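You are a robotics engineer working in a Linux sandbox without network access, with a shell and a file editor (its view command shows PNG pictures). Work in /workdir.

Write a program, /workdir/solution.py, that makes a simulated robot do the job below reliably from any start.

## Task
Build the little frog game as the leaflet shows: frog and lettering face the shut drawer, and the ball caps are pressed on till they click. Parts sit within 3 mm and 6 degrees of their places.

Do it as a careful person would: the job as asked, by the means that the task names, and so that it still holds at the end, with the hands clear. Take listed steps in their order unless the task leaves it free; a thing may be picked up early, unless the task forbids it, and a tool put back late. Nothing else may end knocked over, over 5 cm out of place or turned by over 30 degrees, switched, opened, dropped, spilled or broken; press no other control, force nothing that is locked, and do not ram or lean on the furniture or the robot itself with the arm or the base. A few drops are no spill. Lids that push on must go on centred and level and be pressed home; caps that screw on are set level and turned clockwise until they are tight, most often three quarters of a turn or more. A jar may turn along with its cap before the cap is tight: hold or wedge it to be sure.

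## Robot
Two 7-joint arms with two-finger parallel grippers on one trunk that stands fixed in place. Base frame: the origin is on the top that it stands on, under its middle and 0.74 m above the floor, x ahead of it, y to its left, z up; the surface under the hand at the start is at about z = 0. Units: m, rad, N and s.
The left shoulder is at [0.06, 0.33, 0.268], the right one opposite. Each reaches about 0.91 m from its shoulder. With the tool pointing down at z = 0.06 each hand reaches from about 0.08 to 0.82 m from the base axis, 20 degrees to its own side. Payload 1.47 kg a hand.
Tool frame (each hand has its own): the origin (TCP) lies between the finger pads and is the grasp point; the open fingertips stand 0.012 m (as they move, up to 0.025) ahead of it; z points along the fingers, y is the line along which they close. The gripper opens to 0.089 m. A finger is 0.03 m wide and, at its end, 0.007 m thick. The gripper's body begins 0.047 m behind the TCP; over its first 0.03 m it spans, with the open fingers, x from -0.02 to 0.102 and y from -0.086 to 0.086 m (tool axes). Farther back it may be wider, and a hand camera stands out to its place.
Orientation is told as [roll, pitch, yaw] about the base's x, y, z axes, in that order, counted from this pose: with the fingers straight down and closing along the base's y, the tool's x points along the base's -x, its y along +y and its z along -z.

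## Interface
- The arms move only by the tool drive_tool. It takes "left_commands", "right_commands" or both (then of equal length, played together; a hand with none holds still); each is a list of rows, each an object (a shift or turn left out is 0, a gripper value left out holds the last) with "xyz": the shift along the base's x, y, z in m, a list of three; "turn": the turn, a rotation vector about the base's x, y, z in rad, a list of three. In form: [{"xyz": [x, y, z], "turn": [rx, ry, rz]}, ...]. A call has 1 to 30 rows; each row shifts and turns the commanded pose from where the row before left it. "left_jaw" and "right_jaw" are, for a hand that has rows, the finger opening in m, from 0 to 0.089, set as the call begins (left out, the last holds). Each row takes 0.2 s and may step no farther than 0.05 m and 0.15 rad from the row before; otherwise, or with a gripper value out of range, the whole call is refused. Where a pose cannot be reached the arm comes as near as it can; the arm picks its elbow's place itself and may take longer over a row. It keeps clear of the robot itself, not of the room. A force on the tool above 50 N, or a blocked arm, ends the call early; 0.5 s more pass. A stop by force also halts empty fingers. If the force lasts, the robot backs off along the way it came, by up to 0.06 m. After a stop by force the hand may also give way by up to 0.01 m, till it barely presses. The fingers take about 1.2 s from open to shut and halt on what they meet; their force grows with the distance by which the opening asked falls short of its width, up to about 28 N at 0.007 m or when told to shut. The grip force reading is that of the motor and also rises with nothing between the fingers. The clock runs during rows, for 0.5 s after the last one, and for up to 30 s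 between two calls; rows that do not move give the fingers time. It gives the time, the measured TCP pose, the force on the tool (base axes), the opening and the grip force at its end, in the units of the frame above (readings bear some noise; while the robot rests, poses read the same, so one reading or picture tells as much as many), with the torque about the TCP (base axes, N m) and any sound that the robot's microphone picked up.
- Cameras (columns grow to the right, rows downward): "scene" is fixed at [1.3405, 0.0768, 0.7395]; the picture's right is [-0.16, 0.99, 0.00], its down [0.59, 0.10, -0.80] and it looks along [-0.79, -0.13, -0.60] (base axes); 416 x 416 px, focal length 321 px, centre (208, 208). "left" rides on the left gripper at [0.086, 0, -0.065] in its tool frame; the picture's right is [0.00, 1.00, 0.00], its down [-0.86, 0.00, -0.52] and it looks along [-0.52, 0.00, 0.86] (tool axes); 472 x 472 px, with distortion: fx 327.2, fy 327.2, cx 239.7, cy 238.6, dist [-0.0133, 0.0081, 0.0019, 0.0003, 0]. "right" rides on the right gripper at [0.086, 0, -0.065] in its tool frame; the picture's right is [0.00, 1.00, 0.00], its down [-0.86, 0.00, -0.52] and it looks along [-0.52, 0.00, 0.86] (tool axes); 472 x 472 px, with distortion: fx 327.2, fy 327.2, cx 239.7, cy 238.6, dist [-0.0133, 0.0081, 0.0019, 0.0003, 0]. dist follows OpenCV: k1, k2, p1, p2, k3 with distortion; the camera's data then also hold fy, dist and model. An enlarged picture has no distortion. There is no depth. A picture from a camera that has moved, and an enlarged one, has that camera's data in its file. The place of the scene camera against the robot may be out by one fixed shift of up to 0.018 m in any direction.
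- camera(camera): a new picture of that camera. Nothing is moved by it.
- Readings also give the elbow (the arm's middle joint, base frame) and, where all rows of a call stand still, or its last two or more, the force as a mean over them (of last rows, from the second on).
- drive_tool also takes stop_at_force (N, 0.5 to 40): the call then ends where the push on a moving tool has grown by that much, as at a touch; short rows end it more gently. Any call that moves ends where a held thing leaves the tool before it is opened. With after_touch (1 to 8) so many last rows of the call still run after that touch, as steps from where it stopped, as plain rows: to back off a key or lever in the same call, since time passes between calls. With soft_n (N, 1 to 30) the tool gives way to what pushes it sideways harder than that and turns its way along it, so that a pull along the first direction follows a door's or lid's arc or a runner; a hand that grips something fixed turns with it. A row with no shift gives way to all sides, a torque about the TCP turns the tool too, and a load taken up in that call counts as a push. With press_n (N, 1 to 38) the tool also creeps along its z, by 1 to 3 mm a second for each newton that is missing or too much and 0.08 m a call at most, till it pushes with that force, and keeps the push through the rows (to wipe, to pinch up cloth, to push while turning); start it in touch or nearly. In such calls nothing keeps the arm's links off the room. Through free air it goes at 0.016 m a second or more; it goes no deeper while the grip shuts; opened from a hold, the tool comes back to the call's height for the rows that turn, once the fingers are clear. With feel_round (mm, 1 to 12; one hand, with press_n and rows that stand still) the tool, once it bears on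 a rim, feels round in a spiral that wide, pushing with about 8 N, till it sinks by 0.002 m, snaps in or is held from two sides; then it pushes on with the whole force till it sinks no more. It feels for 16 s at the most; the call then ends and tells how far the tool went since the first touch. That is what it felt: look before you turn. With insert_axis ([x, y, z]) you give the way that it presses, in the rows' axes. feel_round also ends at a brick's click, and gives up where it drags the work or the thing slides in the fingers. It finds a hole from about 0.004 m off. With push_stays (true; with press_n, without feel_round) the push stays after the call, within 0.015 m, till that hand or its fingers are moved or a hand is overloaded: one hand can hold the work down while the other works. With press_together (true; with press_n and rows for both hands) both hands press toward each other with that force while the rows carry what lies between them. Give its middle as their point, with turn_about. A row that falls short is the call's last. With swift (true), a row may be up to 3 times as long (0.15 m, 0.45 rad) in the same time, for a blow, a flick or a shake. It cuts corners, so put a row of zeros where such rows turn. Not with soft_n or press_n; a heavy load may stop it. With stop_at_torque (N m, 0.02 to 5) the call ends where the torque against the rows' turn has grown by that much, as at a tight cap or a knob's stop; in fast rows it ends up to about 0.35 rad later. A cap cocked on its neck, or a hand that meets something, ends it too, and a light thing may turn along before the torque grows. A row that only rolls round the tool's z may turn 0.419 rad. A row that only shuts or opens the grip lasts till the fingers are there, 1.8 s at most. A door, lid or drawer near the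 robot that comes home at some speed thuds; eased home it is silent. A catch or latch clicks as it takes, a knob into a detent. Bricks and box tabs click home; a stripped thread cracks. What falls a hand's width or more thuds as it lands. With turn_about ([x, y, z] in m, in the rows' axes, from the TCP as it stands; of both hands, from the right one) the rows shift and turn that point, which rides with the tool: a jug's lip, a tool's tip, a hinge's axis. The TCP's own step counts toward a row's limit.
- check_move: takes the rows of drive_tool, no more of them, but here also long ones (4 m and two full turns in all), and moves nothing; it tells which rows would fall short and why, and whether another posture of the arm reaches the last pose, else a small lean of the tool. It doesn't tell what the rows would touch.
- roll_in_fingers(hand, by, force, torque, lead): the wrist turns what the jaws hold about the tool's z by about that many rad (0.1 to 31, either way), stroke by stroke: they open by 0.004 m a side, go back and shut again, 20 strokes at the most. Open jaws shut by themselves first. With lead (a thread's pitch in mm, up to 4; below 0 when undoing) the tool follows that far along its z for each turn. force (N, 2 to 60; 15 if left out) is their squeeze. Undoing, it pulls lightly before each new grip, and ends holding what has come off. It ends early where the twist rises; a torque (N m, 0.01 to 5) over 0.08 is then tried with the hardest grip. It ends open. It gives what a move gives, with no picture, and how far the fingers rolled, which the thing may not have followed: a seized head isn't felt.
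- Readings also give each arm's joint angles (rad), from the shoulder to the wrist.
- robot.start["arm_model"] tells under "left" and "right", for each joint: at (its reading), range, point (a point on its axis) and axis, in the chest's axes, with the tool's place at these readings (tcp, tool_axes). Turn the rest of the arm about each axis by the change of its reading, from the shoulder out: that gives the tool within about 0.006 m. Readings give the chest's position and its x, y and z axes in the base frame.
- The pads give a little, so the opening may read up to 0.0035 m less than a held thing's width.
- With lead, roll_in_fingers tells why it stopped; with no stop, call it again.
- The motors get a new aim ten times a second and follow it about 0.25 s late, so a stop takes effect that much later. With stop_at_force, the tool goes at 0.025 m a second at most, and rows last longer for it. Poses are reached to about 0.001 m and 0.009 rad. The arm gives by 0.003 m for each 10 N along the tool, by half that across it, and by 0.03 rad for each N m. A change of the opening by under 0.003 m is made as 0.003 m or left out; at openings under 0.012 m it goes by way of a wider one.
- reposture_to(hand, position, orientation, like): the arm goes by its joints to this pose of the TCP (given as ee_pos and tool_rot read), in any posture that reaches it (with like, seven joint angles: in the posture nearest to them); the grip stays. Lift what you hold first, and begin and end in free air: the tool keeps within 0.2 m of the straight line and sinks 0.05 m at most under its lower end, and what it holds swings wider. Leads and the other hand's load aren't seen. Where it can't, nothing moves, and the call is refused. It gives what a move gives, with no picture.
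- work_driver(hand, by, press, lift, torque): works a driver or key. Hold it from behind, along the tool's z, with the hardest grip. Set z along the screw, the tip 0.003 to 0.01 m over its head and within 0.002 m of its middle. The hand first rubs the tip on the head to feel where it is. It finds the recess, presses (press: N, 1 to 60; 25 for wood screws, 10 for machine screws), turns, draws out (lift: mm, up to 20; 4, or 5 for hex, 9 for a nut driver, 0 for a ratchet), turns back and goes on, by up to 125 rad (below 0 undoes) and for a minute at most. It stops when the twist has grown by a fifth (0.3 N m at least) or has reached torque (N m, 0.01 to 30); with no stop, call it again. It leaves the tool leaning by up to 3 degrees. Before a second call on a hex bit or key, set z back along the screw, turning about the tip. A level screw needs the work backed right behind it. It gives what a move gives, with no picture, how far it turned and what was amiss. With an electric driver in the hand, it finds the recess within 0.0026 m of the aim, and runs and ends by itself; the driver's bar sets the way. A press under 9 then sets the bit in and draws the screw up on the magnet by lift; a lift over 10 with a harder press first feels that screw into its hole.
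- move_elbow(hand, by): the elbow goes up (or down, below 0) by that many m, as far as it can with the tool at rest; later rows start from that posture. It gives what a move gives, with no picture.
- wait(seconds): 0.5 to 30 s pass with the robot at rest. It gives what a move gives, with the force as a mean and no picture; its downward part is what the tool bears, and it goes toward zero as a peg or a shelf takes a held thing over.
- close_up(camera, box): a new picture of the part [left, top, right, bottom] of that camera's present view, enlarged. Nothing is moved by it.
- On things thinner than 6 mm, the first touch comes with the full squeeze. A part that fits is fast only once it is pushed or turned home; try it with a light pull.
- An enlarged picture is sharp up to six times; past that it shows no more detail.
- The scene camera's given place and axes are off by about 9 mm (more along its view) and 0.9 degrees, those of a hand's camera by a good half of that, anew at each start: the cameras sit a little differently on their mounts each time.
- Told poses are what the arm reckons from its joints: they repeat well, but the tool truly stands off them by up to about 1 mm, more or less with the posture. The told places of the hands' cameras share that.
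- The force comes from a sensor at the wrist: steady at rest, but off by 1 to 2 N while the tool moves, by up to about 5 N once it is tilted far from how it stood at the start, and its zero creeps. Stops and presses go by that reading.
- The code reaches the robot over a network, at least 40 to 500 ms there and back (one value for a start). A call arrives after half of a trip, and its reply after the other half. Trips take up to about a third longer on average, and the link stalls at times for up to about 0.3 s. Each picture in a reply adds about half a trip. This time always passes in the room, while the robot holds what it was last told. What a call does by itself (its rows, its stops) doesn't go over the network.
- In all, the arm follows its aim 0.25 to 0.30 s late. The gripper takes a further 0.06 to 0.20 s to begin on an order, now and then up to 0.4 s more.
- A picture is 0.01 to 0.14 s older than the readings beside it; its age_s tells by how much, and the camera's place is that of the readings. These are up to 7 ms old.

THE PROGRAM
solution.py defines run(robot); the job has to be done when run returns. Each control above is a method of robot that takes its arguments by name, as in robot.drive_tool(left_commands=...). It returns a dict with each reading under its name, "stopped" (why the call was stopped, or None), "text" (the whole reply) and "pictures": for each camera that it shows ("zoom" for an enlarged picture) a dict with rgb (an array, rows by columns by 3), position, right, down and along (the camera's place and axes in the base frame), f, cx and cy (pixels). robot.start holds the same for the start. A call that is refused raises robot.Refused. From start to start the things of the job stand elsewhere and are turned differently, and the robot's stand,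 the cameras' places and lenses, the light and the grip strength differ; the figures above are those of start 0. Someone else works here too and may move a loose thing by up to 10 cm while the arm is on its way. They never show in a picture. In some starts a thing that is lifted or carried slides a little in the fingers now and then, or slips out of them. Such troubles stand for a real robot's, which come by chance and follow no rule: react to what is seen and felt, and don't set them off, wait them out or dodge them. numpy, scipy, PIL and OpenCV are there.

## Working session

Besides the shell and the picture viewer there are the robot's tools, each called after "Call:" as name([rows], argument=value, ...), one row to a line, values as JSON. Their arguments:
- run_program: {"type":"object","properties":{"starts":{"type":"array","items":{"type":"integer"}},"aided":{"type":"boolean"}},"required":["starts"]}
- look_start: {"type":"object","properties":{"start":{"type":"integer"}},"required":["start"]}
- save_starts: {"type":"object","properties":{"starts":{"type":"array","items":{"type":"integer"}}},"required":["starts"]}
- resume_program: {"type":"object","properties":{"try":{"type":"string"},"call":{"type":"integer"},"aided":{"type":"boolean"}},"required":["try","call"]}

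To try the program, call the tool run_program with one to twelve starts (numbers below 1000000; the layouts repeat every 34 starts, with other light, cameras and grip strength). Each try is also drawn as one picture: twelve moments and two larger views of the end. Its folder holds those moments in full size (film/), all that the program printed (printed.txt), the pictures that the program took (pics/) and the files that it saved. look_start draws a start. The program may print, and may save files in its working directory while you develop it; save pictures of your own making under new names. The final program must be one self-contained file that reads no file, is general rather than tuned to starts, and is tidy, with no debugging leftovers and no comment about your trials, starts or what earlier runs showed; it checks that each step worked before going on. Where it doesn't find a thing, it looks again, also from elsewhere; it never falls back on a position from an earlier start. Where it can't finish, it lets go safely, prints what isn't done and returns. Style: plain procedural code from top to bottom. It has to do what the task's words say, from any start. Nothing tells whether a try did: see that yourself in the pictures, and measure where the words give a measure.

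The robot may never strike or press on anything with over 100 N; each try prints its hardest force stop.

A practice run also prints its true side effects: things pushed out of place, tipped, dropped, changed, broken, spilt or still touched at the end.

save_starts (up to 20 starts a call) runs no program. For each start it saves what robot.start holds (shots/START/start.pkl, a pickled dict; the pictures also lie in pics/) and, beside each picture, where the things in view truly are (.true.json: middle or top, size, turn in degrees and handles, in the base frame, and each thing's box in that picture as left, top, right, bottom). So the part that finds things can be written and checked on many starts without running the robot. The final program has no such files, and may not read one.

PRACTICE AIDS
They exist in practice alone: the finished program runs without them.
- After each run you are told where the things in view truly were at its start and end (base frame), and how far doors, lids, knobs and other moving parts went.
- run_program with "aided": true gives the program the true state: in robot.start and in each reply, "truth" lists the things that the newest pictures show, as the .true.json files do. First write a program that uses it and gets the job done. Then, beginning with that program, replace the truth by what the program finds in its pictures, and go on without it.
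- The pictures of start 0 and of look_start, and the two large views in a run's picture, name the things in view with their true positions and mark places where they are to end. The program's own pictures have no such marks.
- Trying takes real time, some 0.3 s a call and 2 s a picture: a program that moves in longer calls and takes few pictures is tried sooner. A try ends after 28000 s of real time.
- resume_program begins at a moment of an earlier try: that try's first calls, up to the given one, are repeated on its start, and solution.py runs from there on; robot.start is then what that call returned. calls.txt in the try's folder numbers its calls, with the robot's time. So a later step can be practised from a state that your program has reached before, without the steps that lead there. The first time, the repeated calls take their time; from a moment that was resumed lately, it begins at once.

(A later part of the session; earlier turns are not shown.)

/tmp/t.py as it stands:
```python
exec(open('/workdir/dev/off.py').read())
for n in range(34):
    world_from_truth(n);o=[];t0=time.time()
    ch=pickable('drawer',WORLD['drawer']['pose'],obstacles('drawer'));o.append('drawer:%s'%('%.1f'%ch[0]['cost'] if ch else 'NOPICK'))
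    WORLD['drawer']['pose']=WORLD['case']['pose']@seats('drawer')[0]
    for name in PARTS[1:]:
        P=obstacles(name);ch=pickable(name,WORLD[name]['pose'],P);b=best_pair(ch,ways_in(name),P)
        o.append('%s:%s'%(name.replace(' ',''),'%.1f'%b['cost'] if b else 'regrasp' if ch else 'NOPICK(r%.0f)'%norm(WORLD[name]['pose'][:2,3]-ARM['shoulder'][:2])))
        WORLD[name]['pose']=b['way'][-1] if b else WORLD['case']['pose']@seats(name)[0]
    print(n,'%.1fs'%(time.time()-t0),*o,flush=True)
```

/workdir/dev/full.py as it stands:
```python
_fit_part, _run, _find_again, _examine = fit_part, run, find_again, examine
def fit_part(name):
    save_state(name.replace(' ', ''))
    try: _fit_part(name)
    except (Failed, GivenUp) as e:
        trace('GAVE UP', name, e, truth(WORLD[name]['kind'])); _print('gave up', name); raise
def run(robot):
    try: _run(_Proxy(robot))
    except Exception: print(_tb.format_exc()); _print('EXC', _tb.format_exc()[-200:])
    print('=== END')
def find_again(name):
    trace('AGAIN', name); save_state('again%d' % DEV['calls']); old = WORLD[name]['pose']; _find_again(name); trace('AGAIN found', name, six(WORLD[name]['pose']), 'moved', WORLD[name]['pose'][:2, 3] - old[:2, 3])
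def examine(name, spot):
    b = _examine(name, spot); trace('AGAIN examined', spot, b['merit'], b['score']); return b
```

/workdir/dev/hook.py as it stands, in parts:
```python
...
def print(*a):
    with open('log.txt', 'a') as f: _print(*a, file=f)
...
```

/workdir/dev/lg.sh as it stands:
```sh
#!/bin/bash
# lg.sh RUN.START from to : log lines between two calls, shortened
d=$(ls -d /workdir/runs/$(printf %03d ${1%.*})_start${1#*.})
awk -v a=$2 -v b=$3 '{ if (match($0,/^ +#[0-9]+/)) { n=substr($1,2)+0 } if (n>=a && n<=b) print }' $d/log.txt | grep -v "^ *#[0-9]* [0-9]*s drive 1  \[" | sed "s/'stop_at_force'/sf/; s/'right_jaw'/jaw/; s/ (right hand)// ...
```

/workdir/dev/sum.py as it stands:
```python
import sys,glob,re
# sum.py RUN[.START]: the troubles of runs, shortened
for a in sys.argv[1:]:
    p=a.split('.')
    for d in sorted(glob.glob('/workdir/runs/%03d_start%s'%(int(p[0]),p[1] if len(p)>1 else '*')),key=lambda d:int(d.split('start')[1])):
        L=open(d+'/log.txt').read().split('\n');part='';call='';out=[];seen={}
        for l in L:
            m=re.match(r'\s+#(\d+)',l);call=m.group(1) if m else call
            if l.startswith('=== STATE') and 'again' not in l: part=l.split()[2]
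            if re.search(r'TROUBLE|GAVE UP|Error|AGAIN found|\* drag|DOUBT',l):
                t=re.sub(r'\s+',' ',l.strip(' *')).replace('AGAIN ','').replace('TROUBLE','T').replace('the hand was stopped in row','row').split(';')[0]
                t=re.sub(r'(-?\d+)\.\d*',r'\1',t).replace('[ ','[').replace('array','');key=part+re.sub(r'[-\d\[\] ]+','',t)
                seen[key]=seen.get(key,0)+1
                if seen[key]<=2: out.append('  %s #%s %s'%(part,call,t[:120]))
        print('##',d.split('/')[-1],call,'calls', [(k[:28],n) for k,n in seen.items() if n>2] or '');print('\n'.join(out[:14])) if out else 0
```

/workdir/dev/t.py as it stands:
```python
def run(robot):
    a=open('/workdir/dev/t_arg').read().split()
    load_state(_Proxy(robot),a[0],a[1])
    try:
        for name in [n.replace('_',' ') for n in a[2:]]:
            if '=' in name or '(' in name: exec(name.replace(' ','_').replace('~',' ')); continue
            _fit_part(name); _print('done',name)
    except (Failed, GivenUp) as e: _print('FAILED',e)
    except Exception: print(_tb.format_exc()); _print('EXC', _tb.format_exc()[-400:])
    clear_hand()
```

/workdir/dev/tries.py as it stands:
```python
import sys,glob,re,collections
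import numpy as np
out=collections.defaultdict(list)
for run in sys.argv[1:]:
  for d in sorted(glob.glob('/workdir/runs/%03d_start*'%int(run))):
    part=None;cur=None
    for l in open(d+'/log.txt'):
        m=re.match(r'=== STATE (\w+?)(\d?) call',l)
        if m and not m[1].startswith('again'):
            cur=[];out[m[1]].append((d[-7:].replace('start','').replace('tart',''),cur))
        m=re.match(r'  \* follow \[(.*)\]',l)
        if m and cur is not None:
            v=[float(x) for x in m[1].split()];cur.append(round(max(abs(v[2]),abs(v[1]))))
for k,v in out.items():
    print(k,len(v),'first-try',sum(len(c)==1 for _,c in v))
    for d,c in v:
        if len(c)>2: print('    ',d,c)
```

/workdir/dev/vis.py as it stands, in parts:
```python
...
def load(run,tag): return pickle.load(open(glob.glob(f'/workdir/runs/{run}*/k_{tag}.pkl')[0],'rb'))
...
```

```bash
cd /workdir; python dev/sum.py 45 | cut -c1-170 | head -70; python dev/tries.py 45; dev/lg.sh 45.425 20 70 'view' | cut -c1-170
```

```text
## 045_start423 336 calls 
## 045_start424 374 calls 
## 045_start425 254 calls [('drawerTthehandcouldnotgetatt', 12)]
  drawer #53 T the hand could not get at the case
  drawer #71 T the hand could not get at the case
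  drawer #252 GAVE UP drawer the hand could not get at the case []
## 045_start426 359 calls 
  drawer #49 found case [533 1 0 0 -0 149] moved [55 -0]
## 045_start427 359 calls 
  drawer #33 T row 23 (right hand): the held thing left the tool
  drawer #47 found frog [597 -508 -0 -0 -0 57] moved [8 -2]
  bridge1 #139 T the bridge 1 slipped from the fingers
  bridge1 #152 found bridge 1 [281 175 14 -0 -0 45] moved [-0 -1]
## 045_start428 338 calls 
  cap2 #299 T the cap 2 has no way in as it is held
## 045_start429 286 calls 
## 045_start430 315 calls 
## 045_start431 321 calls 
## 045_start432 297 calls 
  cap1 #236 T row 21 (right hand): the held thing left the tool
  cap1 #248 found cap 1 [545 -346 12 -6 -90 -3] moved [128 8]
## 045_start433 285 calls 
## 045_start434 440 calls [('post2foundpostmoved', 3)]
  post2 #155 T row 9 (right hand): the held thing left the tool
  post2 #167 found post 2 [381 70 9 82 -39 -39] moved [-38 76]
  post2 #197 T the post 2 has no way in as it is held
  post2 #204 T row 30 (right hand): the held thing left the tool
  post2 #216 found post 2 [502 -240 6 40 -82 40] moved [-68 1]
  cap1 #360 found cap 1 [542 -330 12 3 -91 1] moved [-2 -2]
  cap2 #399 T the cap 2 slipped from the fingers
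  cap2 #411 found cap 2 [542 -314 13 42 -84 48 ] moved [-1 4]
 #21 42s drive 21 {jaw: 0.089} [575. -373.7 404.6] F [-0.4 -0.2 -0.1] w 88.9 j [-0.6 -1.2] 
 #23 45s drive 5 {jaw: 0.089} [447.5 -223.6 404.8] F [-0.3 -0.4 -0.6] w 88.9 j [-0.4 -0.6] 
 #24 46s move_ 0 {'hand': 'right', 'by': 0.3} [447.5 -223.5 404.9] F [-0.1 -0.3 -0.5] w 88.9 j [-0.4 -0.6] 
 #25 47s drive 1 {sf: 10, jaw: 0.089} [442.3 -225.6 404.5] F [-0.3 -0.4 -0.3] w 88.9 j [-0.4 -0.6] 
 #26 48s move_ 0 {'hand': 'right', 'by': 0.3} [442.4 -225.6 404.4] F [-0.3 -0.2 -0.2] w 88.9 j [-0.4 -0.6] 
 #28 53s drive 16 {jaw: 0.089} [582.9 -187.3 405.1] F [-0.2 -0.3 -0.1] w 88.9 j [-0.4 -2.7] 
 #29 54s drive 1 {sf: 10, jaw: 0.089} [577.9 -189.7 403.2] F [-0.1 -0.3 -0.3] w 88.9 j [-0.4 -2.7] 
 #31 61s drive 30 {jaw: 0.089} [392.7 22.4 404. ] F [-0.1 -0.6 -0.1] w 88.9 j [-0.4 1. ] 
 #32 63s drive 4 {jaw: 0.089} [365.3 38.4 404.5] F [0.1 -0.2 -0.2] w 88.9 j [-0.4 1.4] 
=== STATE drawer call 33
 * lane 12 [39.8 143.2 0. 0. 0. -5. ] []
 * grasp case -0.0 [-109. 99. 159. -180. -0. 0.] 36 None
 #34 76s drive 5 {jaw: 0.036} [338.2 32.3 234.3] F [-0.4 0.2 0.3] w 36.3 j [-0.3 1.5] 
 #35 77s drive 1 {sf: 10, jaw: 0.036} [333.3 34.3 232.8] F [-0.3 -0.2 -0.5] w 36.3 j [-0.3 1.5] 
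 * refit case right 0.94 147 [-0.3 -0.1 0.3 -0. 0. -0. ]
 #37 81s drive 3 {sf: 5} [338.8 31.8 164.1] F [-0.4 0. 0. ] w 36.3 j [-0.3 1.5] 
 #38 82s drive 2 [332.8 32.9 234.2] F [-0.5 -0.3 -0.1] w 36.3 j [-0.3 1.5] 
 * grasp case -0.0 [-109. 99. 159. -180. -0. 0.] 36 None
 * refit case right 0.95 149 [0.2 -0.2 0.2 -0. 0. -0. ]
 #40 87s drive 3 {sf: 5} [338.6 32.3 164. ] F [-0.4 -0.5 0.1] w 36.3 j [-0.3 1.5] 
 #41 89s drive 2 [333.2 33.2 234.7] F [-0.7 -0.1 -0.2] w 36.3 j [-0.2 1.5] 
 * grasp case -0.0 [-109. 99. 159. -180. -0. 0.] 36 None
 * refit case right 0.95 150 [0.1 0.2 0.3 0. 0. 0. ]
 #43 94s drive 3 {sf: 5} [338.6 31.5 163.7] F [-0.5 -0.3 -0.3] w 36.3 j [-0.2 1.5] 
 #44 95s drive 2 [332.2 33.9 233.9] F [-0.4 -0.4 -0.4] w 36.3 j [-0.2 1.5] 
 * grasp case 0.5 [-109. 99. 159. -180. -0. 0.] 36 None
 * refit case right 0.95 145 [0. -0.1 0.3 0. 0. 0. ]
 #46 100s drive 3 {sf: 5} [338.3 32. 163.8] F [-0.5 -0.3 -0.1] w 36.3 j [-0.2 1.5] 
 #47 102s drive 2 [332.7 33.3 234.3] F [-0.6 -0.1 -0.1] w 36.3 j [-0.2 1.5] 
 * grasp case 1.0 [-109. 99. 159. -180. -0. 0.] 36 None
 * refit case right 0.94 151 [-0.1 0. 0.3 0. 0. -0. ]
 #49 107s drive 3 {sf: 5} [339.4 31.7 164. ] F [-0.3 -0.1 0. ] w 36.3 j [-0.2 1.5] 
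 #50 108s drive 2 [332.7 33.6 235.1] F [-0.6 -0.8 0.1] w 36.3 j [-0.1 1.5] 
 * grasp case 1.5 [-109. 99. 159. -180. -0. 0.] 36 None
 * refit case right 0.93 148 [0. 0.1 0.2 -0. 0. -0. ]
 #52 113s drive 3 {sf: 5} [339. 32.1 164. ] F [-0.3 -0.4 -0.1] w 36.3 j [-0.1 1.5] 
 #53 114s drive 2 [332.7 33.9 234.7] F [-0.1 -0.3 -0.7] w 36.3 j [-0.1 1.5] 
 * TROUBLE the hand could not get at the case
 * lane 12 [39.7 143.3 0. 0. 0. -5. ] []
 * grasp case 2.0 [-109. 99. 159. -180. -0. 0.] 36 None
 * refit case right 0.94 151 [-0. -0.1 0.2 0. 0. 0. ]
 #55 124s drive 3 {sf: 5} [339.1 31.5 163.8] F [-0.4 -0.2 -0.1] w 36.3 j [-0.1 1.5] 
 #56 125s drive 2 [331.5 33.5 234.3] F [-0.4 -0.2 -0.3] w 36.3 j [-0.1 1.5] 
 * grasp case 2.5 [-109. 99. 159. -180. -0. 0.] 36 None
 * refit case right 0.95 144 [-0.1 -0.2 0.2 0. 0. -0. ]
 #58 130s drive 3 {sf: 5} [339.1 32.1 164.5] F [-0.4 -0.4 0. ] w 36.3 j [-0.1 1.5] 
 #59 132s drive 2 [332.8 33. 233.7] F [-0.2 -0.4 -0.1] w 36.3 j [-0.1 1.5] 
 * grasp case 3.0 [-109. 99. 159. -180. -0. 0.] 36 None
 * refit case right 0.95 150 [0.1 0.3 0.2 0. 0. 0. ]
 #61 137s drive 3 {sf: 5} [339.1 32. 164.6] F [-0.5 -0.2 0. ] w 36.3 j [-0.1 1.5] 
 #62 138s drive 2 [332.7 33.7 233.7] F [-0.6 -0.1 -0.1] w 36.3 j [-0.1 1.5] 
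 * grasp case 3.5 [-109. 99. 159. -180. -0. 0.] 36 None
 * refit case right 0.93 151 [-0.1 -0.1 0.4 -0. 0. -0. ]
 #64 143s drive 3 {sf: 5} [339. 31.8 164.6] F [-0.5 0. 0. ] w 36.3 j [-0.1 1.5] 
 #65 144s drive 2 [332.7 33.9 233.7] F [-0.3 0. -0.6] w 36.3 j [-0. 1.5] 
 * grasp case 4.0 [-109. 99. 159. -180. -0. 0.] 36 None
 * refit case right 0.94 151 [0.1 -0.1 0.3 0. 0. -0. ]
 #67 149s drive 3 {sf: 5} [338.7 32.2 163.9] F [-0.7 -0.3 -0.1] w 36.3 j [-0. 1.5] 
 #68 150s drive 2 [333.1 32.9 234.8] F [-0.1 -0.2 -0.7] w 36.3 j [-0. 1.5] 
 * grasp case 4.5 [-109. 99. 159. -180. -0. 0.] 36 None
 * refit case right 0.95 149 [-0. -0.2 0.3 -0. 0. -0. ]
 #70 156s drive 3 {sf: 5} [338.6 32.2 163.4] F [-0.3 -0.1 -0.2] w 36.3 j [-0. 1.5] 
python3.13: can't open file '/workdir/dev/tries.py': [Errno 2] No such file or directory
```

```bash
cd /workdir; cat src/75_lane.py
```

```text
# ---------------------------------------------------------------- making room for the drawer

def patch(xs, ys):
    """Points all over a level rectangle."""
    spans = [np.linspace(*ends, int(np.ptp(ends) / 22) + 2) for ends in (xs, ys)]
    return np.array(list(itertools.product(*spans, [0])))


FOOTPRINT = patch((-120, 120), (-110, 110))
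LANE = np.vstack([patch((-108, 108), (-326, -110)), patch((-11, 11), (-350, -326))])  # what the drawer sweeps on its way in


def gaps_to(names, area, offsets, yaws):
    """The gap between the named things and an area of the case, for each turn and each shift of the case."""
    cell, middle = 4.0, WORLD['case']['pose'][:2, 3]
    free = np.ones((320, 320), bool)
    for name in names:
        for piece in WORLD[name]['pieces']:
            ring = cv2.convexHull(np.round((carry(WORLD[name]['pose'], piece['corners'])[:, :2] - middle) / cell + 160).astype(np.int32))
            cv2.fillConvexPoly(free.view(np.uint8), ring, 0)
    distance = ndimage.distance_transform_edt(free).T * cell if not free.all() else np.full(free.shape, 999.0)
    cells = [np.round((offsets[..., None, :] + carry(flat(0, 0, yaw), area)[:, :2]) / cell + 160).astype(int) for yaw in yaws]
    return np.array([distance[each[..., 0], each[..., 1]].min(-1) for each in cells])


def cheapest_walks(weights):
    """Walks over a grid of turns and shifts from its middle: the cost of each cell, and the cell before it."""
    numbers = np.arange(weights.size).reshape(weights.shape)
    starts, ends, costs = [], [], []
    for step in set(itertools.product((-1, 0, 1), repeat=3)) - {(0, 0, 0)}:
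        here, there = (tuple(slice(max(0, -s * k), size - max(0, s * k)) for k, size in zip(step, weights.shape)) for s in (1, -1))
        starts.append(numbers[here].ravel())
        ends.append(numbers[there].ravel())
        costs.append(weights[there].ravel() * norm(np.multiply(step, (1.3, 1, 1))))
    graph = sparse.csr_matrix((np.concatenate(costs), (np.concatenate(starts), np.concatenate(ends))))
    return sparse.csgraph.dijkstra(graph, indices=weights.size // 2, return_predecessors=True)


def loose_parts():
    return [name for name in PARTS[1:] if not WORLD[name].get('base') and not WORLD[name].get('lost')]


def lying_in(area, margin):
    """The loose parts that lie within the margin of any of these points."""
    tree = spatial.cKDTree(area[:, :2])
    return [name for name in loose_parts() if tree.query(corners_of(WORLD[name])[:, :2])[0].min() < margin]


def plan_lane():
    """Finds a pose of the case, its present one if that will do, at which the drawer can go in.

    Gives the case's poses on the way there, and the small parts that have to make room.
    """
    case, small = WORLD['case']['pose'], loose_parts()
    fixed = [name for name in WORLD if name not in PARTS + ['case']]
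    offsets, yaws = level_grid((0, 0, 0), 180, 10)[..., :2], yaw_of(case) + np.arange(-36, 37) * 5 * DEG
    poses = lambda numbers: [flat(*case[:2, 3] + offsets[i, j], yaws[k]) for k, i, j in zip(*np.unravel_index(numbers, swept.shape))]
    swept, lane = gaps_to(fixed + ['drawer'], FOOTPRINT, offsets, yaws), gaps_to(fixed, LANE, offsets, yaws)
    start = swept.size // 2
    weights = 1 + 3 * np.maximum(0, 3 - swept / 10) ** 2 + 1000 * (swept < min(16, swept.flat[start]))
    weights += 3 * (gaps_to(small, FOOTPRINT, offsets, yaws) < 20)
    costs, before = cheapest_walks(weights)
    costs = costs.reshape(swept.shape) + sum(15 * (gaps_to([name], LANE, offsets, yaws) < 12) for name in small)
    costs += np.maximum(0, 35 - lane) + np.maximum(0, 40 - swept) / 2
    for point, least, most in (((0, -255, 0), 280, 680), ((-110, 100, 0), 240, 690), ((110, 100, 0), 240, 690)):
        places = case[:2, 3] + offsets + np.array([carry(flat(0, 0, yaw), point)[:2] for yaw in yaws])[:, None, None]
        radius = norm(places - ARM['shoulder'][:2], axis=-1)
        costs += np.maximum(0, np.maximum(least + 30 - radius, radius - most + 30)) ** 2 / 40
    staying = costs.flat[start] - 60 if lane.flat[start] >= 8 else np.inf
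    costs[lane < 20] = np.inf
    costs.flat[start] = staying
    choices, refused = pickable('drawer', WORLD['drawer']['pose'], obstacles('drawer')), []
    for goal in np.argsort(costs, axis=None)[:20000]:
        cell = np.array(np.unravel_index(goal, costs.shape))
        if costs.flat[goal] > 1000 or len(refused) > 40:
            break
        if any(abs(cell - other).max() < 3 for other in refused):
            continue
        numbers = [goal]
        while numbers[0] != start:
            numbers.insert(0, before[numbers[0]])
        path = poses(numbers)
        in_way = lying_in(swept_area(path), 16 if goal == start else 26)
        move_base('case', path[-1])
        grasp = best_pair(choices, ways_in('drawer'), obstacles('drawer', *in_way))
        move_base('case', case)
        if grasp and (goal == start or grasp['cost'] < 4):
            return path, in_way
        refused.append(cell)
    raise Failed('there is no room to slide the drawer in')


def swept_area(path):
    """Points all over where the case goes on its path, and the drawer after it."""
    return np.vstack([carry(pose, FOOTPRINT) for pose in path[1:]] + [carry(path[-1], LANE)])


def strokes_along(path, post):
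    """Poses of the case along a path, shuffled to and fro in line with the post by which it is held.

    A grip on a post can't twist the heavy case while it stands, but it can while it slides.
    """
    opposite, along, poses = -post * [1, 1, 0], unit(post * [1, 1, 0]), []
    for first, second in zip(path, path[1:]):
        turn = turn_between(first, second)[2]
        count = int(max(abs(turn) / (1.25 * DEG), norm(np.cross(carry(inv(first) @ second, opposite) - opposite, along)) / 2.5) + 0.99)
        for share in np.linspace(0, 1, max(count, 1) + 1)[1:]:
            pose = flat(*first[:2, 3] + share * (second - first)[:2, 3], yaw_of(first) + share * turn)
            poses.append(pose @ shift(*along * (6 if len(poses) % 2 else -6)))
    return poses + [path[-1]]


def walking_grasp(path):
    """The square grasp on a tall post that follows the most of the path, with that part of the path."""
    points, best = obstacles('case'), None
    for grasp in pickable('case', WORLD['case']['pose'], points):
        if grasp['hold'][2, 2] < -0.99 and min(abs(carry(grasp['hold'], pinch[0])[0]) for pinch in PINCHES['case']) < 1:
            tools = [pose @ inv(grasp['hold']) for pose in path]
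            joints, room, chains = postures(tools)
            good = (room > 0.08) & (abs(np.diff(joints[:, 6], prepend=joints[0, 6])) < 1)
            good &= [gap_at(points, tool, chain, hand_boxes(grasp['jaw']), 20) > 15 for tool, chain in zip(tools, chains)]
            count = np.argmin(np.r_[good, False])
            if count > 1 and (not best or (count, room[:count].min()) > best['worth']):
                best = dict(grasp, worth=(count, room[:count].min()), path=path[:count])
    return best
```

```bash
cd /workdir; ls dev; grep -c GivenUp dev/full.py dev/t.py; python - <<'E'
import pickle,glob,numpy as np
np.set_printoptions(precision=2,suppress=True,linewidth=200)
from scipy.spatial.transform import Rotation as R
for f in sorted(glob.glob('runs/045_start*/s_drawer.pkl'))+sorted(glob.glob('runs/036_start*/s_drawer.pkl')):
    s=pickle.load(open(f,'rb'));a=s['arm'];st=a['start'];p=st['pictures']['right']
    print(f[5:17],a['offset'],np.array(st['arm_model']['right']['tcp'])*1000+1000*np.array(st['chest position'])-1000*np.array(st['right_ee_pos']),R.from_matrix(a['lens'][:3,:3]).as_rotvec(),1000*np.array(st['chest position']))
E
```

```text
build.py
cover.py
deckfit.py
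drop.py
drop_plan.py
full.py
hook.py
lanes.py
lay.py
lg.sh
mont.py
off.py
og.py
p.py
shape.py
slides.py
sum.py
survey_lib.py
t.py
t_arg
views.py
vis.py
dev/full.py:1
dev/t.py:1
045_start423 [-0.53  0.64 -0.03] [0.  0.2 0.1] [-0.43 -0.43  1.53] [ -0.1  -0.  268.1]
045_start424 [-0.57  0.78 -0.16] [0.  0.3 0.1] [-0.43 -0.43  1.53] [ -0.1  -0.  268.2]
045_start425 [ 3.73 -0.64 -4.76] [ 0.1 -0.1 -0.1] [-0.43 -0.43  1.53] [  0.   -0.2 267.8]
045_start426 [ 0.35 -1.3  -0.06] [-0.3  0.2 -0.1] [-0.43 -0.42  1.53] [ -0.1   0.1 268. ]
045_start427 [-0.93  0.14 -0.04] [0.1 0.  0. ] [-0.43 -0.43  1.53] [  0.  -0. 268.]
045_start428 [ 1.1   0.3  -0.13] [ 0.2 -0.1  0.4] [-0.43 -0.42  1.53] [  0.1   0.1 268.1]
045_start429 [ 0.83 -0.64  0.21] [ 0.   0.  -0.1] [-0.42 -0.43  1.53] [ -0.    0.  267.9]
045_start430 [ 0. -1.  0.] [ 0.1  0.  -0. ] [-0.42 -0.43  1.53] [  0.  -0. 268.]
045_start431 [ 1.81 -0.64 -0.78] [ 0.  -0.2 -0.2] [-0.43 -0.43  1.53] [  0.   -0.2 267.8]
045_start432 [-1.05  0.27  0.06] [-0.2  0.  -0. ] [-0.43 -0.43  1.53] [ -0.  -0. 268.]
045_start433 [-1.02  0.23 -0.33] [-0.1 -0.2  0.2] [-0.42 -0.43  1.53] [  0.1  -0.1 268.2]
045_start434 [-0.86 -1.02 -0.01] [0.3 0.  0.1] [-0.42 -0.43  1.53] [  0.2  -0.  268. ]
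036_start56/ [-1.23 -0.89 -0.24] [ 0.4 -0.1  0.1] [-0.43 -0.43  1.53] [  0.3   0.1 268.1]
036_start57/ [0.86 0.97 0.08] [-0.2 -0.1  0.1] [-0.43 -0.43  1.53] [ -0.1   0.  267.9]
036_start58/ [ 0.38  0.38 -0.53] [0.  0.3 0. ] [-0.43 -0.42  1.53] [  0.1   0.1 268.1]
036_start59/ [ 0.34 -0.95  0.05] [ 0.1 -0.2  0. ] [-0.43 -0.43  1.53] [  0.2   0.  268. ]
036_start60/ [ 1.37 -0.52  0.07] [ 0.   0.3 -0.3] [-0.43 -0.43  1.53] [  0.    0.1 267.9]
036_start61/ [-1.37  0.31 -0.17] [-0.1  0.2  0.3] [-0.43 -0.43  1.53] [ -0.    0.1 268.2]
036_start62/ [-0.51 -0.87 -0.02] [ 0.1 -0.1 -0.1] [-0.42 -0.43  1.53] [ -0.   0. 268.]
036_start63/ [-0.95 -0.34 -0.3 ] [-0.  -0.2  0.3] [-0.43 -0.43  1.53] [ -0.1   0.1 268.2]
036_start64/ [-0.06  1.24 -0.05] [-0.   0.2  0.1] [-0.43 -0.43  1.53] [  0.2   0.1 268.2]
036_start65/ [-0.42 -0.87  0.21] [-0.2  0.   0. ] [-0.43 -0.42  1.53] [ -0.1   0.  267.9]
036_start66/ [-0.72 -0.   -0.13] [ 0.  -0.1  0.2] [-0.43 -0.42  1.53] [  0.   -0.1 268.1]
036_start67/ [-0.11  1.12  0.38] [-0.2  0.2 -0.2] [-0.43 -0.43  1.53] [  0.    0.1 267.8]
```

```bash
cd /workdir; cat > dev/offsets.py <<'E'
import pickle,glob,re,sys,numpy as np
np.set_printoptions(precision=1,suppress=True,linewidth=200)
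from scipy.spatial.transform import Rotation as R
for arg in sys.argv[1:]:
    d='runs/%03d_start%s'%(int(arg.split('.')[0]),arg.split('.')[1]);last=None;rows=[]
    for l in open(d+'/log.txt'):
        m=re.search(r'\[ *(-?[\d.]+) +(-?[\d.]+) +(-?[\d.]+) *\] F',l)
        if m: last=np.array([float(x) for x in m.groups()])
        m=re.search(r'view (\d+) right',l)
        if m and last is not None:
            v=pickle.load(open(d+'/v_%03d.pkl'%int(m[1]),'rb'));T=v['tool'];e=T[:3,3]-last
            rows.append(np.r_[last,np.degrees(np.arctan2(T[1,0],T[0,0])),e,T[:3,:3].T@e])
    rows=np.array(rows);print(arg,len(rows),'base mean',rows[:,4:7].mean(0),'sd',rows[:,4:7].std(0),'tool mean',rows[:,7:].mean(0),'sd',rows[:,7:].std(0))
    if len(sys.argv)==2: print(rows[:16])
E
python dev/offsets.py 45.425; python dev/offsets.py 45.431 45.423 45.426 45.428; python - <<'E'
import pickle,numpy as np
np.set_printoptions(precision=4,suppress=True,linewidth=200)
for n in (425,423):
    st=pickle.load(open('/workdir/runs/045_start%d/s_drawer.pkl'%n,'rb'))['arm']['start']
    print({k:v for k,v in st.items() if k.startswith('right')}); print({k:v for k,v in st['pictures']['right'].items() if k!='rgb'}); print(st['arm_model']['right']['at'])
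E
```

```text
45.425 82 base mean [-1.6  0.9 -5. ] sd [1.1 1.  0.3] tool mean [-2.3  0.   5. ] sd [0.4 0.4 0.3]
[[ 411.1 -335.9  300.  -180.     3.5   -0.9   -4.8   -3.5   -0.9    4.8]
 [ 387.5 -172.3  284.2  -85.2    0.4    2.5   -5.1   -2.5   -0.6    5.1]
 [ 480.1 -124.3  285.1   35.7   -1.5   -2.9   -5.2   -2.9    1.5    5.2]
 [ 387.6    4.9  285.    35.4   -1.7   -2.1   -4.9   -2.6    0.7    4.9]
 [ 312.8  -71.2  284.8  155.3    3.6   -2.    -5.1   -4.1   -0.4    5.1]
 [ 575.  -373.7  404.6   60.2   -1.2   -2.8   -4.8   -3.     0.3    4.8]
 [ 442.4 -225.6  404.4   55.    -1.    -3.4   -4.7   -3.4    1.1    4.7]
 [ 577.9 -189.7  403.2  164.9    3.5   -1.3   -4.7   -3.7   -0.4    4.7]
 [ 365.3   38.4  404.5  -30.1   -1.6    0.7   -5.    -1.7    0.2    5. ]
 [ 333.3   34.3  232.8  -32.2   -2.     1.    -4.8   -2.2    0.2    4.8]
 [ 332.8   32.9  234.2  -32.2   -1.8    1.2   -5.    -2.2   -0.1    5. ]
 [ 333.2   33.2  234.7  -32.2   -1.9    1.4   -4.8   -2.4   -0.1    4.8]
 [ 332.2   33.9  233.9  -32.2   -0.9    1.    -4.4   -1.2   -0.3    4.4]
 [ 332.7   33.3  234.3  -32.2   -2.1    1.1   -5.3   -2.3    0.2    5.3]
 [ 332.7   33.6  235.1  -32.3   -1.7    1.    -5.5   -1.9    0.1    5.5]
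 [ 332.7   33.9  234.7  -32.3   -1.8    1.1   -5.2   -2.1    0.     5.2]]
45.431 59 base mean [ 1.1 -0.8 -0.9] sd [0.5 0.5 0.2] tool mean [-0.4  0.3  1. ] sd [0.9 1.  0.4]
45.423 60 base mean [-0.6  0.9 -0. ] sd [0.2 0.2 0.2] tool mean [ 0.1 -0.1  0. ] sd [0.7 0.8 0.3]
45.426 66 base mean [ 0.1 -1.1  0.1] sd [0.2 0.2 0.3] tool mean [-0.1  0.1 -0.1] sd [0.7 0.8 0.4]
45.428 64 base mean [1.  0.3 0.2] sd [0.2 0.2 0.3] tool mean [ 0.2 -0.2 -0.1] sd [0.7 0.8 0.3]
{'right_ee_pos': [0.4109, -0.3361, 0.3], 'right_tool_rot': [0.0, 0.0, 0.0], 'right_force': [0.0, 0.0, 0.0], 'right_ft_torque': [0.0, 0.0, 0.0], 'right_width': 0.0889, 'right_gripper_force': 0.2, 'right_joint angles': [1.306, -0.894, -0.895, 2.203, -0.654, 1.593, -2.519], 'right_elbow': [0.0452, -0.5411, 0.4767]}
{'position': array([ 0.3284, -0.3369,  0.3598]), 'right': array([-0.0003,  1.    ,  0.0002]), 'down': array([0.8561, 0.0002, 0.5168]), 'along': array([ 0.5168,  0.0004, -0.8561]), 'f': 327.2, 'cx': 239.7, 'cy': 238.6, 'fy': 327.2, 'dist': array([-0.0133,  0.0081,  0.0019,  0.0003,  0.    ]), 'model': 'radial', 'age_s': 0.101}
[1.30498, -0.89396, -0.89483, 2.20226, -0.65397, 1.59418, -2.51851]
{'right_ee_pos': [0.3995, -0.2333, 0.3362], 'right_tool_rot': [0.0, 0.0, 0.0], 'right_force': [0.0, 0.0, 0.0], 'right_ft_torque': [0.0, 0.0, 0.0], 'right_width': 0.0887, 'right_gripper_force': 0.1, 'right_joint angles': [1.124, -0.56, -0.63, 2.129, -0.319, 1.487, -2.545], 'right_elbow': [0.0361, -0.4509, 0.5389]}
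{'position': array([ 0.3127, -0.2325,  0.401 ]), 'right': array([-0.0003,  1.    , -0.0002]), 'down': array([0.856 , 0.0005, 0.5169]), 'along': array([ 0.5169, -0.0001, -0.856 ]), 'f': 327.2, 'cx': 239.7, 'cy': 238.6, 'fy': 327.2, 'dist': array([-0.0133,  0.0081,  0.0019,  0.0003,  0.    ]), 'model': 'radial', 'age_s': 0.109}
[1.12329, -0.5606, -0.62989, 2.12965, -0.31974, 1.4865, -2.54399]
```

```bash
cd /workdir; cat src/60_survey.py; grep -n "LENS_PLACE\|ARM\['lens'\]\|ARM\['offset'\]" src/*
```

```text
# ---------------------------------------------------------------- surveying the table

FREE = (8, 8, 8, 0.02, 0.02, 0.05)
REACHES = {'case': 130, 'drawer': 80, 'board rack': 90, 'peg rack': 110, 'back': 60, 'side': 60}  # from a spot of colour to the middle
# Where the hand looks over the table from: bearing and distance from the shoulder, and which way it faces from that bearing.
SWEEP = [(-5, 520, -115), (15, 400, -140), (15, 540, -30), (50, 480, 100),
         (75, 430, 40), (35, 560, -60), (30, 330, 170), (-20, 400, 60), (0, 600, 30), (40, 400, -100)]


def upright(x, y, z, heading):
    """The tool pointing down, with its camera looking along the heading."""
    return flat(x, y, heading, z) @ DOWN


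def azimuth(place):
    return np.arctan2(*(place[:2] - ARM['shoulder'][:2])[::-1])


def lookout(place, turn):
    """A pose high up from which the hand's camera sees a place, facing that many degrees from the arm's own way."""
    heading = azimuth(place) + turn * DEG
    return raised(upright(*carry(flat(*place[:2], heading), (-90, 0, 310)), heading), CRUISE)


def sweep_poses():
    return [upright(*carry(flat(*ARM['shoulder'][:2], bearing * DEG), (radius, 0, 400)), (bearing + turn) * DEG)
            for bearing, radius, turn in SWEEP]


def visits(poses):
    """Takes the hand to each of the poses in turn; an empty hand leaves out those that it can't get to."""
    for pose in poses:
        try:
            travel(pose, None if ARM['held'] else 89)
        except Failed:
            if ARM['held']:
                raise
        else:
            yield pose


def close_views(middle, radius):
    """Enlarged views of a place, from three sides and from the scene camera."""
    views = [look('right', middle, radius) for _ in visits(lookout(middle, turn) for turn in (60, 180, 300))]
    return views + [look('scene', middle, radius)]


def calibrate(camera, fits, pose, leeway):
    """Finds how the camera truly sits from fits of the case in single views; gives the case's pose and the worst misfit."""
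    matches = [body['matches'][0] for body in fits]
    mount = MOUNT[camera]
    priors = np.r_[[12 if camera == 'scene' else 5] * 3, [0.012] * 3, leeway, ([0.3] * 3 + [0.001] * 3) * len(fits)]

    def errors(values):
        sixes = (values * priors).reshape(-1, 6)
        eyes = [match['view']['told'] @ twist(slop) @ mount @ twist(sixes[0]) for match, slop in zip(matches, sixes[2:])]
        pixels = [misses(match, pose @ twist(sixes[1]), eye) / match['grain'] for match, eye in zip(matches, eyes)]
        return np.concatenate([np.arcsinh(np.concatenate(pixels)), values])

    values = optimize.least_squares(errors, np.zeros(len(priors)), max_nfev=40).x
    sixes = (values * priors).reshape(-1, 6)
    MOUNT[camera] = mount @ twist(sixes[0])
    return pose @ twist(sixes[1]), abs(values[12:]).max()


def best_spot(kind, views, others):
    found = [locate(kind, views, others, spot, REACHES.get(kind, 30)) for spot in spots(kind, views, others, 3)]
    return max(found, key=lambda body: body['merit'], default=dict(merit=0))


def calibrate_hand(case):
    """Looks at the case from all round. Gives the views, or None if they don't agree on its place."""
    views, fits = [], []
    for turn, aside in ((60, 0), (180, 80), (180, -80), (300, 0)):
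        heading = azimuth(case['pose'][:3, 3]) + turn * DEG
        travel(upright(*carry(flat(*case['pose'][:2, 3], heading), (-70, aside, 280)), heading), jaw=89)
        views.append(look())
        if not fits:
            case = locate('case', views, [], case['pose'][:3, 3], 160)
        fits.append(fit(case, views[-1:], [], 20, FREE))
        if fits[-1]['score'] < 0.7:
            return None
    pose, misfit = calibrate('right', fits, case['pose'], (10, 10, 0.15, 0.0005, 0.0005, 0.05))
    if misfit > 5:
        MOUNT['right'] = np.eye(4)
        return None
    WORLD['case'] = body_of('case', flat(*pose[:2, 3], yaw_of(pose)))
    return views


def calibrate_scene():
    case = WORLD['case']
    for zoom in (1.8, 1.05):
        middle, radius = extent(case)
        view = look('scene', middle, zoom * radius)
        seen = case
        if zoom > 1.5:
            seen = locate('case', [view], [], middle, 80)
            seen['pose'] = flat(*seen['pose'][:2, 3], yaw_of(case['pose']))
        seen = fit(seen, [view], others_than('case'), 10, (20, 20, 20, 0.02, 0.02, 0.03))
        if seen['score'] > 0.5:
            calibrate('scene', [seen], case['pose'], [0.01] * 3 + [1e-4] * 3)


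def stereo_points(views):
    """Places of the features that pairs of views share."""
    finder = cv2.SIFT_create(contrastThreshold=0.02)
    features = [finder.detectAndCompute(view['rgb'].mean(2).astype(np.uint8), None) for view in views]
    points = [np.zeros((0, 3))]
    for i, j in itertools.combinations(range(len(views)), 2):
        if min(len(features[i][0]), len(features[j][0])) < 2:
            continue
        pairs = [a for a, b in cv2.BFMatcher().knnMatch(features[i][1], features[j][1], k=2) if a.distance < 0.8 * b.distance]
        first, one = rays(views[i], np.array([features[i][0][a.queryIdx].pt for a in pairs]).reshape(-1, 2))
        second, two = rays(views[j], np.array([features[j][0][a.trainIdx].pt for a in pairs]).reshape(-1, 2))
        across = np.cross(one, two)
        depth = (np.cross(second - first, two) * across).sum(1) / ((across ** 2).sum(1) + 1e-9)
        good = (abs(unit(across) @ (second - first)) < 2.5) & (norm(across, axis=1) > 0.12) & (depth > 100) & (depth < 900)
        points.append((first + one * depth[:, None])[good])
    return np.vstack(points)


def find_leaflet(views):
    """The leaflet is the leaning plane that holds the most features."""
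    points = stereo_points(views)
    points = points[(points[:, 2] > 20) & (points[:, 2] < 270)]
    best = np.zeros(0, bool), None
    for yaw in np.arange(360) * DEG if len(points) else []:
        backs = points @ [-np.sin(yaw), np.cos(yaw), -LEAN]
        near = abs(backs - backs[:, None]) < 4
        if near.sum(1).max() > best[0].sum():
            best = near[near.sum(1).argmax()], yaw
    if best[0].sum() > 50 and np.ptp(points[best[0], 2]) > 100:
        along, back, up = carry(flat(0, 0, -best[1]), points[best[0]]).T
        slope, foot = np.polyfit(along, back - LEAN * up, 1)
        middle = np.quantile(along, [0.01, 0.99]).mean()
        WORLD['leaflet'] = body_of('leaflet', flat(0, 0, best[1]) @ flat(middle, foot + slope * middle, slope))


def find_things(views):
    """Adds what is still unknown and is seen in the views to the world."""
    if 'leaflet' not in WORLD:
        find_leaflet(views)
    for kind in ('drawer', 'board rack', 'peg rack', 'frog'):
        body = best_spot(kind, views, others_than()) if kind not in WORLD else dict(merit=0)
        if body['merit'] > 0.5:
            WORLD[kind] = body_of(kind, body['pose'])
            for part, slot in SLOTS.get(kind, []):
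                WORLD[new_name(part)] = dict(body_of(part, body['pose'] @ slot), base=kind, seat=slot, rack=kind, slot=slot)
    reds = [max((locate(kind, views, others_than(), spot, 20) for kind in ('cap', 'wheel')), key=lambda body: body['merit'])
            for spot in spots('cap', views, others_than(), 6)]
    for body in sorted(reds, key=lambda body: -body['merit']):
        if body['merit'] > 0.5 and new_name(body['kind']) and all(norm(extent(body)[0] - extent(other)[0]) > 22 for other in others_than()):
            WORLD[new_name(body['kind'])] = body_of(body['kind'], body['pose'])


def new_name(kind):
    return next((name for name in PARTS if name.split()[0] == kind and name not in WORLD), None)


def find_case():
    """Finds the case and, by it, how the cameras sit. Gives the hand's views of it."""
    for pose in sweep_poses()[:5]:
        case = best_spot('case', [look('scene'), look()], others_than())
        views = calibrate_hand(case) if case['merit'] > 0.4 else None
        if views:
            calibrate_scene()
            return views
        travel(pose)
    raise Failed('the case was not found')


def survey():
    park_left_arm()
    views = find_case()
    for count, _ in enumerate(visits(sweep_poses()), 1):
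        views.append(look())
        if count >= 4 and count % 2 == 0:
            find_things(views)
            if all(name in WORLD for name in PARTS + ['leaflet']):
                return
    missing = [name for name in PARTS if name not in WORLD]
    if missing:
        raise Failed('not found: ' + ', '.join(missing))


def ground_for(name):
    """The things that a part may come to lie on."""
    return [WORLD[base] for base in ('case', 'drawer', 'peg rack', 'board rack') if base != name]


def examine(name, spot):
    """Looks closely at a place for a part that may lie there any way up, or as it last stood."""
    kind, reach = WORLD[name]['kind'], REACHES.get(WORLD[name]['kind'], 25)
    height, colour = footing(spot, ground_for(name))
    depths = (0, 12) if kind == 'cap' and colour == 'hole' else (0,)
    rests = [shift(z=height - depth) @ resting(kind, up) for depth in depths for up in UPS.get(kind, []) + tumbles(kind)]
    starts = turned(rests, range(0, 360, 15)) + [centred(WORLD[name])]
    return locate(kind, close_views(spot, extent(WORLD[name])[1] + reach + 10), others_than(name), spot, reach, starts, fallen=True)


def shun(name):
    """Counts a part as lost, and has the next search pass over the place where it was thought to be."""
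    if name in PARTS[1:] and not WORLD[name].get('base'):
        WORLD[name].update(lost=True, shunned=[extent(WORLD[name])[0]])


def stays_put(name):
    """Looks for a thing that wasn't seen; tells whether it is where it was after all."""
    middle = extent(WORLD[name])[0]
    find_again(name)
    return norm(extent(WORLD[name])[0] - middle) < 5


def find_again(name):
    """Looks for a thing that isn't where it was: round its last place first, then all over the table."""
    kind, near = WORLD[name]['kind'], extent(WORLD[name])[0] * [1, 1, 0]
    others, views, best = others_than(name, *contents(name)), [], dict(merit=0, score=0)
    tried = WORLD[name].pop('shunned', [])
    for _ in visits([lookout(near, turn) for turn in (120, 240, 40)] + [raised(pose, CRUISE) for pose in sweep_poses()]):
        views += [look()] + ([look('scene', near, 330)] if len(views) < 3 else [])
        if name in PARTS[1:]:
            fresh = [spot for spot in spots(kind, views, others, 12, ground_for(name), 0.03)
                     if all(norm((spot - old)[:2]) > 20 for old in tried)]
            tried += fresh[:1]
            body = examine(name, fresh[0]) if fresh else dict(merit=0)
        else:
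            body = best_spot(kind, views, others)
        best = max(best, body, key=lambda each: each['merit'])
        early = len(views) < (16 if kind == 'post' else 7)  # a doubtful find is taken only once there is no better one
        if best['merit'] > (0.62 if early else 0.52) and best['score'] > (0.55 if early else 0.4):
            WORLD[name].update(base=None, lost=False, searches=0)
            move_base(name, best['pose'])
            return
    WORLD[name].update(lost=name in PARTS, searches=WORLD[name].get('searches', 0) + 1)
    raise Failed(f'the {name} was not found again')
src/50_motion.py:15:LENS_PLACE = (86.3, 0, -64.7)  # of the hand's camera, in the tool's frame; the tool's readings have a steady offset from it
src/50_motion.py:21:    ARM.update(reading=reading, tool=frame(axes, 1000 * np.array(reading['right_ee_pos']) + ARM['offset']),
src/50_motion.py:278:        eye = ARM['tool'] @ ARM['lens'] if camera == 'right' else told_eye(lens)
src/50_motion.py:288:        ARM['tool'] = told_eye(picture) @ inv(ARM['lens'])
src/50_motion.py:299:    lens = frame((inv(poses[0]) @ eye)[:3, :3], LENS_PLACE)
```

```bash
cd /workdir; python - <<'E'
import pickle,numpy as np,glob
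np.set_printoptions(precision=2,suppress=True,linewidth=200)
st=pickle.load(open('/workdir/runs/045_start425/s_drawer.pkl','rb'))
print(st['mount']);st=st['arm']['start']
print([k for k in st]); print(st['text'][:1500])
from scipy.spatial.transform import Rotation as R
D=R.from_rotvec([0,np.pi,0]).as_matrix()
def L(st,h):
    T=R.from_euler('xyz',st[h+'_tool_rot']).as_matrix()@D
    return T.T@(np.array(st['pictures'][h]['position'])-st[h+'_ee_pos'])*1000
for f in sorted(glob.glob('/workdir/shots/*/start.pkl'))+sorted(glob.glob('/workdir/runs/0[34]*/s_drawer.pkl')):
    s=pickle.load(open(f,'rb'));s=s['arm']['start'] if 'arm' in s else s
    a,b=L(s,'right'),L(s,'left')
    if max(abs(a-[86.3,0,-64.7]).max(),abs(b-[86.3,0,-64.7]).max())>2 or abs(a[2]+64.7)>.7: print(f[9:30],a,b,s['pictures']['right']['f'])
print(len(glob.glob('/workdir/runs/0[34]*/s_drawer.pkl')))
E
```

```text
{'right': array([[  1.  ,  -0.  ,   0.  ,   4.2 ],
       [  0.  ,   1.  ,   0.01,  -1.25],
       [ -0.  ,  -0.01,   1.  , -18.54],
       [  0.  ,   0.  ,   0.  ,   1.  ]]), 'scene': array([[  1.  ,   0.  ,  -0.01,   5.56],
       [ -0.  ,   1.  ,  -0.01,   1.57],
       [  0.01,   0.01,   1.  , -13.18],
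       [  0.  ,   0.  ,   0.  ,   1.  ]])}
['stopped', 'text', 'time_s', 'left_ee_pos', 'left_tool_rot', 'left_force', 'left_ft_torque', 'left_width', 'left_gripper_force', 'left_joint angles', 'left_elbow', 'right_ee_pos', 'right_tool_rot', 'right_force', 'right_ft_torque', 'right_width', 'right_gripper_force', 'right_joint angles', 'right_elbow', 'chest position', 'chest axes', 'pictures', 'arm_model']
time_s: 0.0
left_ee_pos: [0.3875, 0.0567, 0.2787]
left_tool_rot: [0.0, 0.0, 0.0]
left_force: [0.0, 0.0, 0.0]
left_ft_torque: [0.0, 0.0, 0.0]
left_width: 0.0889
left_gripper_force: 0.1
left_joint angles: [0.6, -0.173, 0.089, 2.079, 0.016, 1.234, -2.459]
left_elbow: [0.0579, 0.325, 0.5661]
right_ee_pos: [0.4109, -0.3361, 0.3]
right_tool_rot: [0.0, 0.0, 0.0]
right_force: [0.0, 0.0, 0.0]
right_ft_torque: [0.0, 0.0, 0.0]
right_width: 0.0889
right_gripper_force: 0.2
right_joint angles: [1.306, -0.894, -0.895, 2.203, -0.654, 1.593, -2.519]
right_elbow: [0.0452, -0.5411, 0.4767]
chest position: [0.0, -0.0002, 0.2678]
chest axes: [[1.0, 0.0, 0.0], [0.0, 1.0, 0.0], [0.0, 0.0, 1.0]]
shots/2/start.pkl [ 84.3   1.5 -61.3] [ 86.43   0.68 -64.63] 327.2
runs/045_start425/s_d [ 82.5  -0.8 -59.8] [ 85.8  -0.2 -64.7] 327.2
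runs/045_start431/s_d [ 84.5  -0.9 -63.7] [ 85.68  -0.27 -64.73] 327.2
46
```

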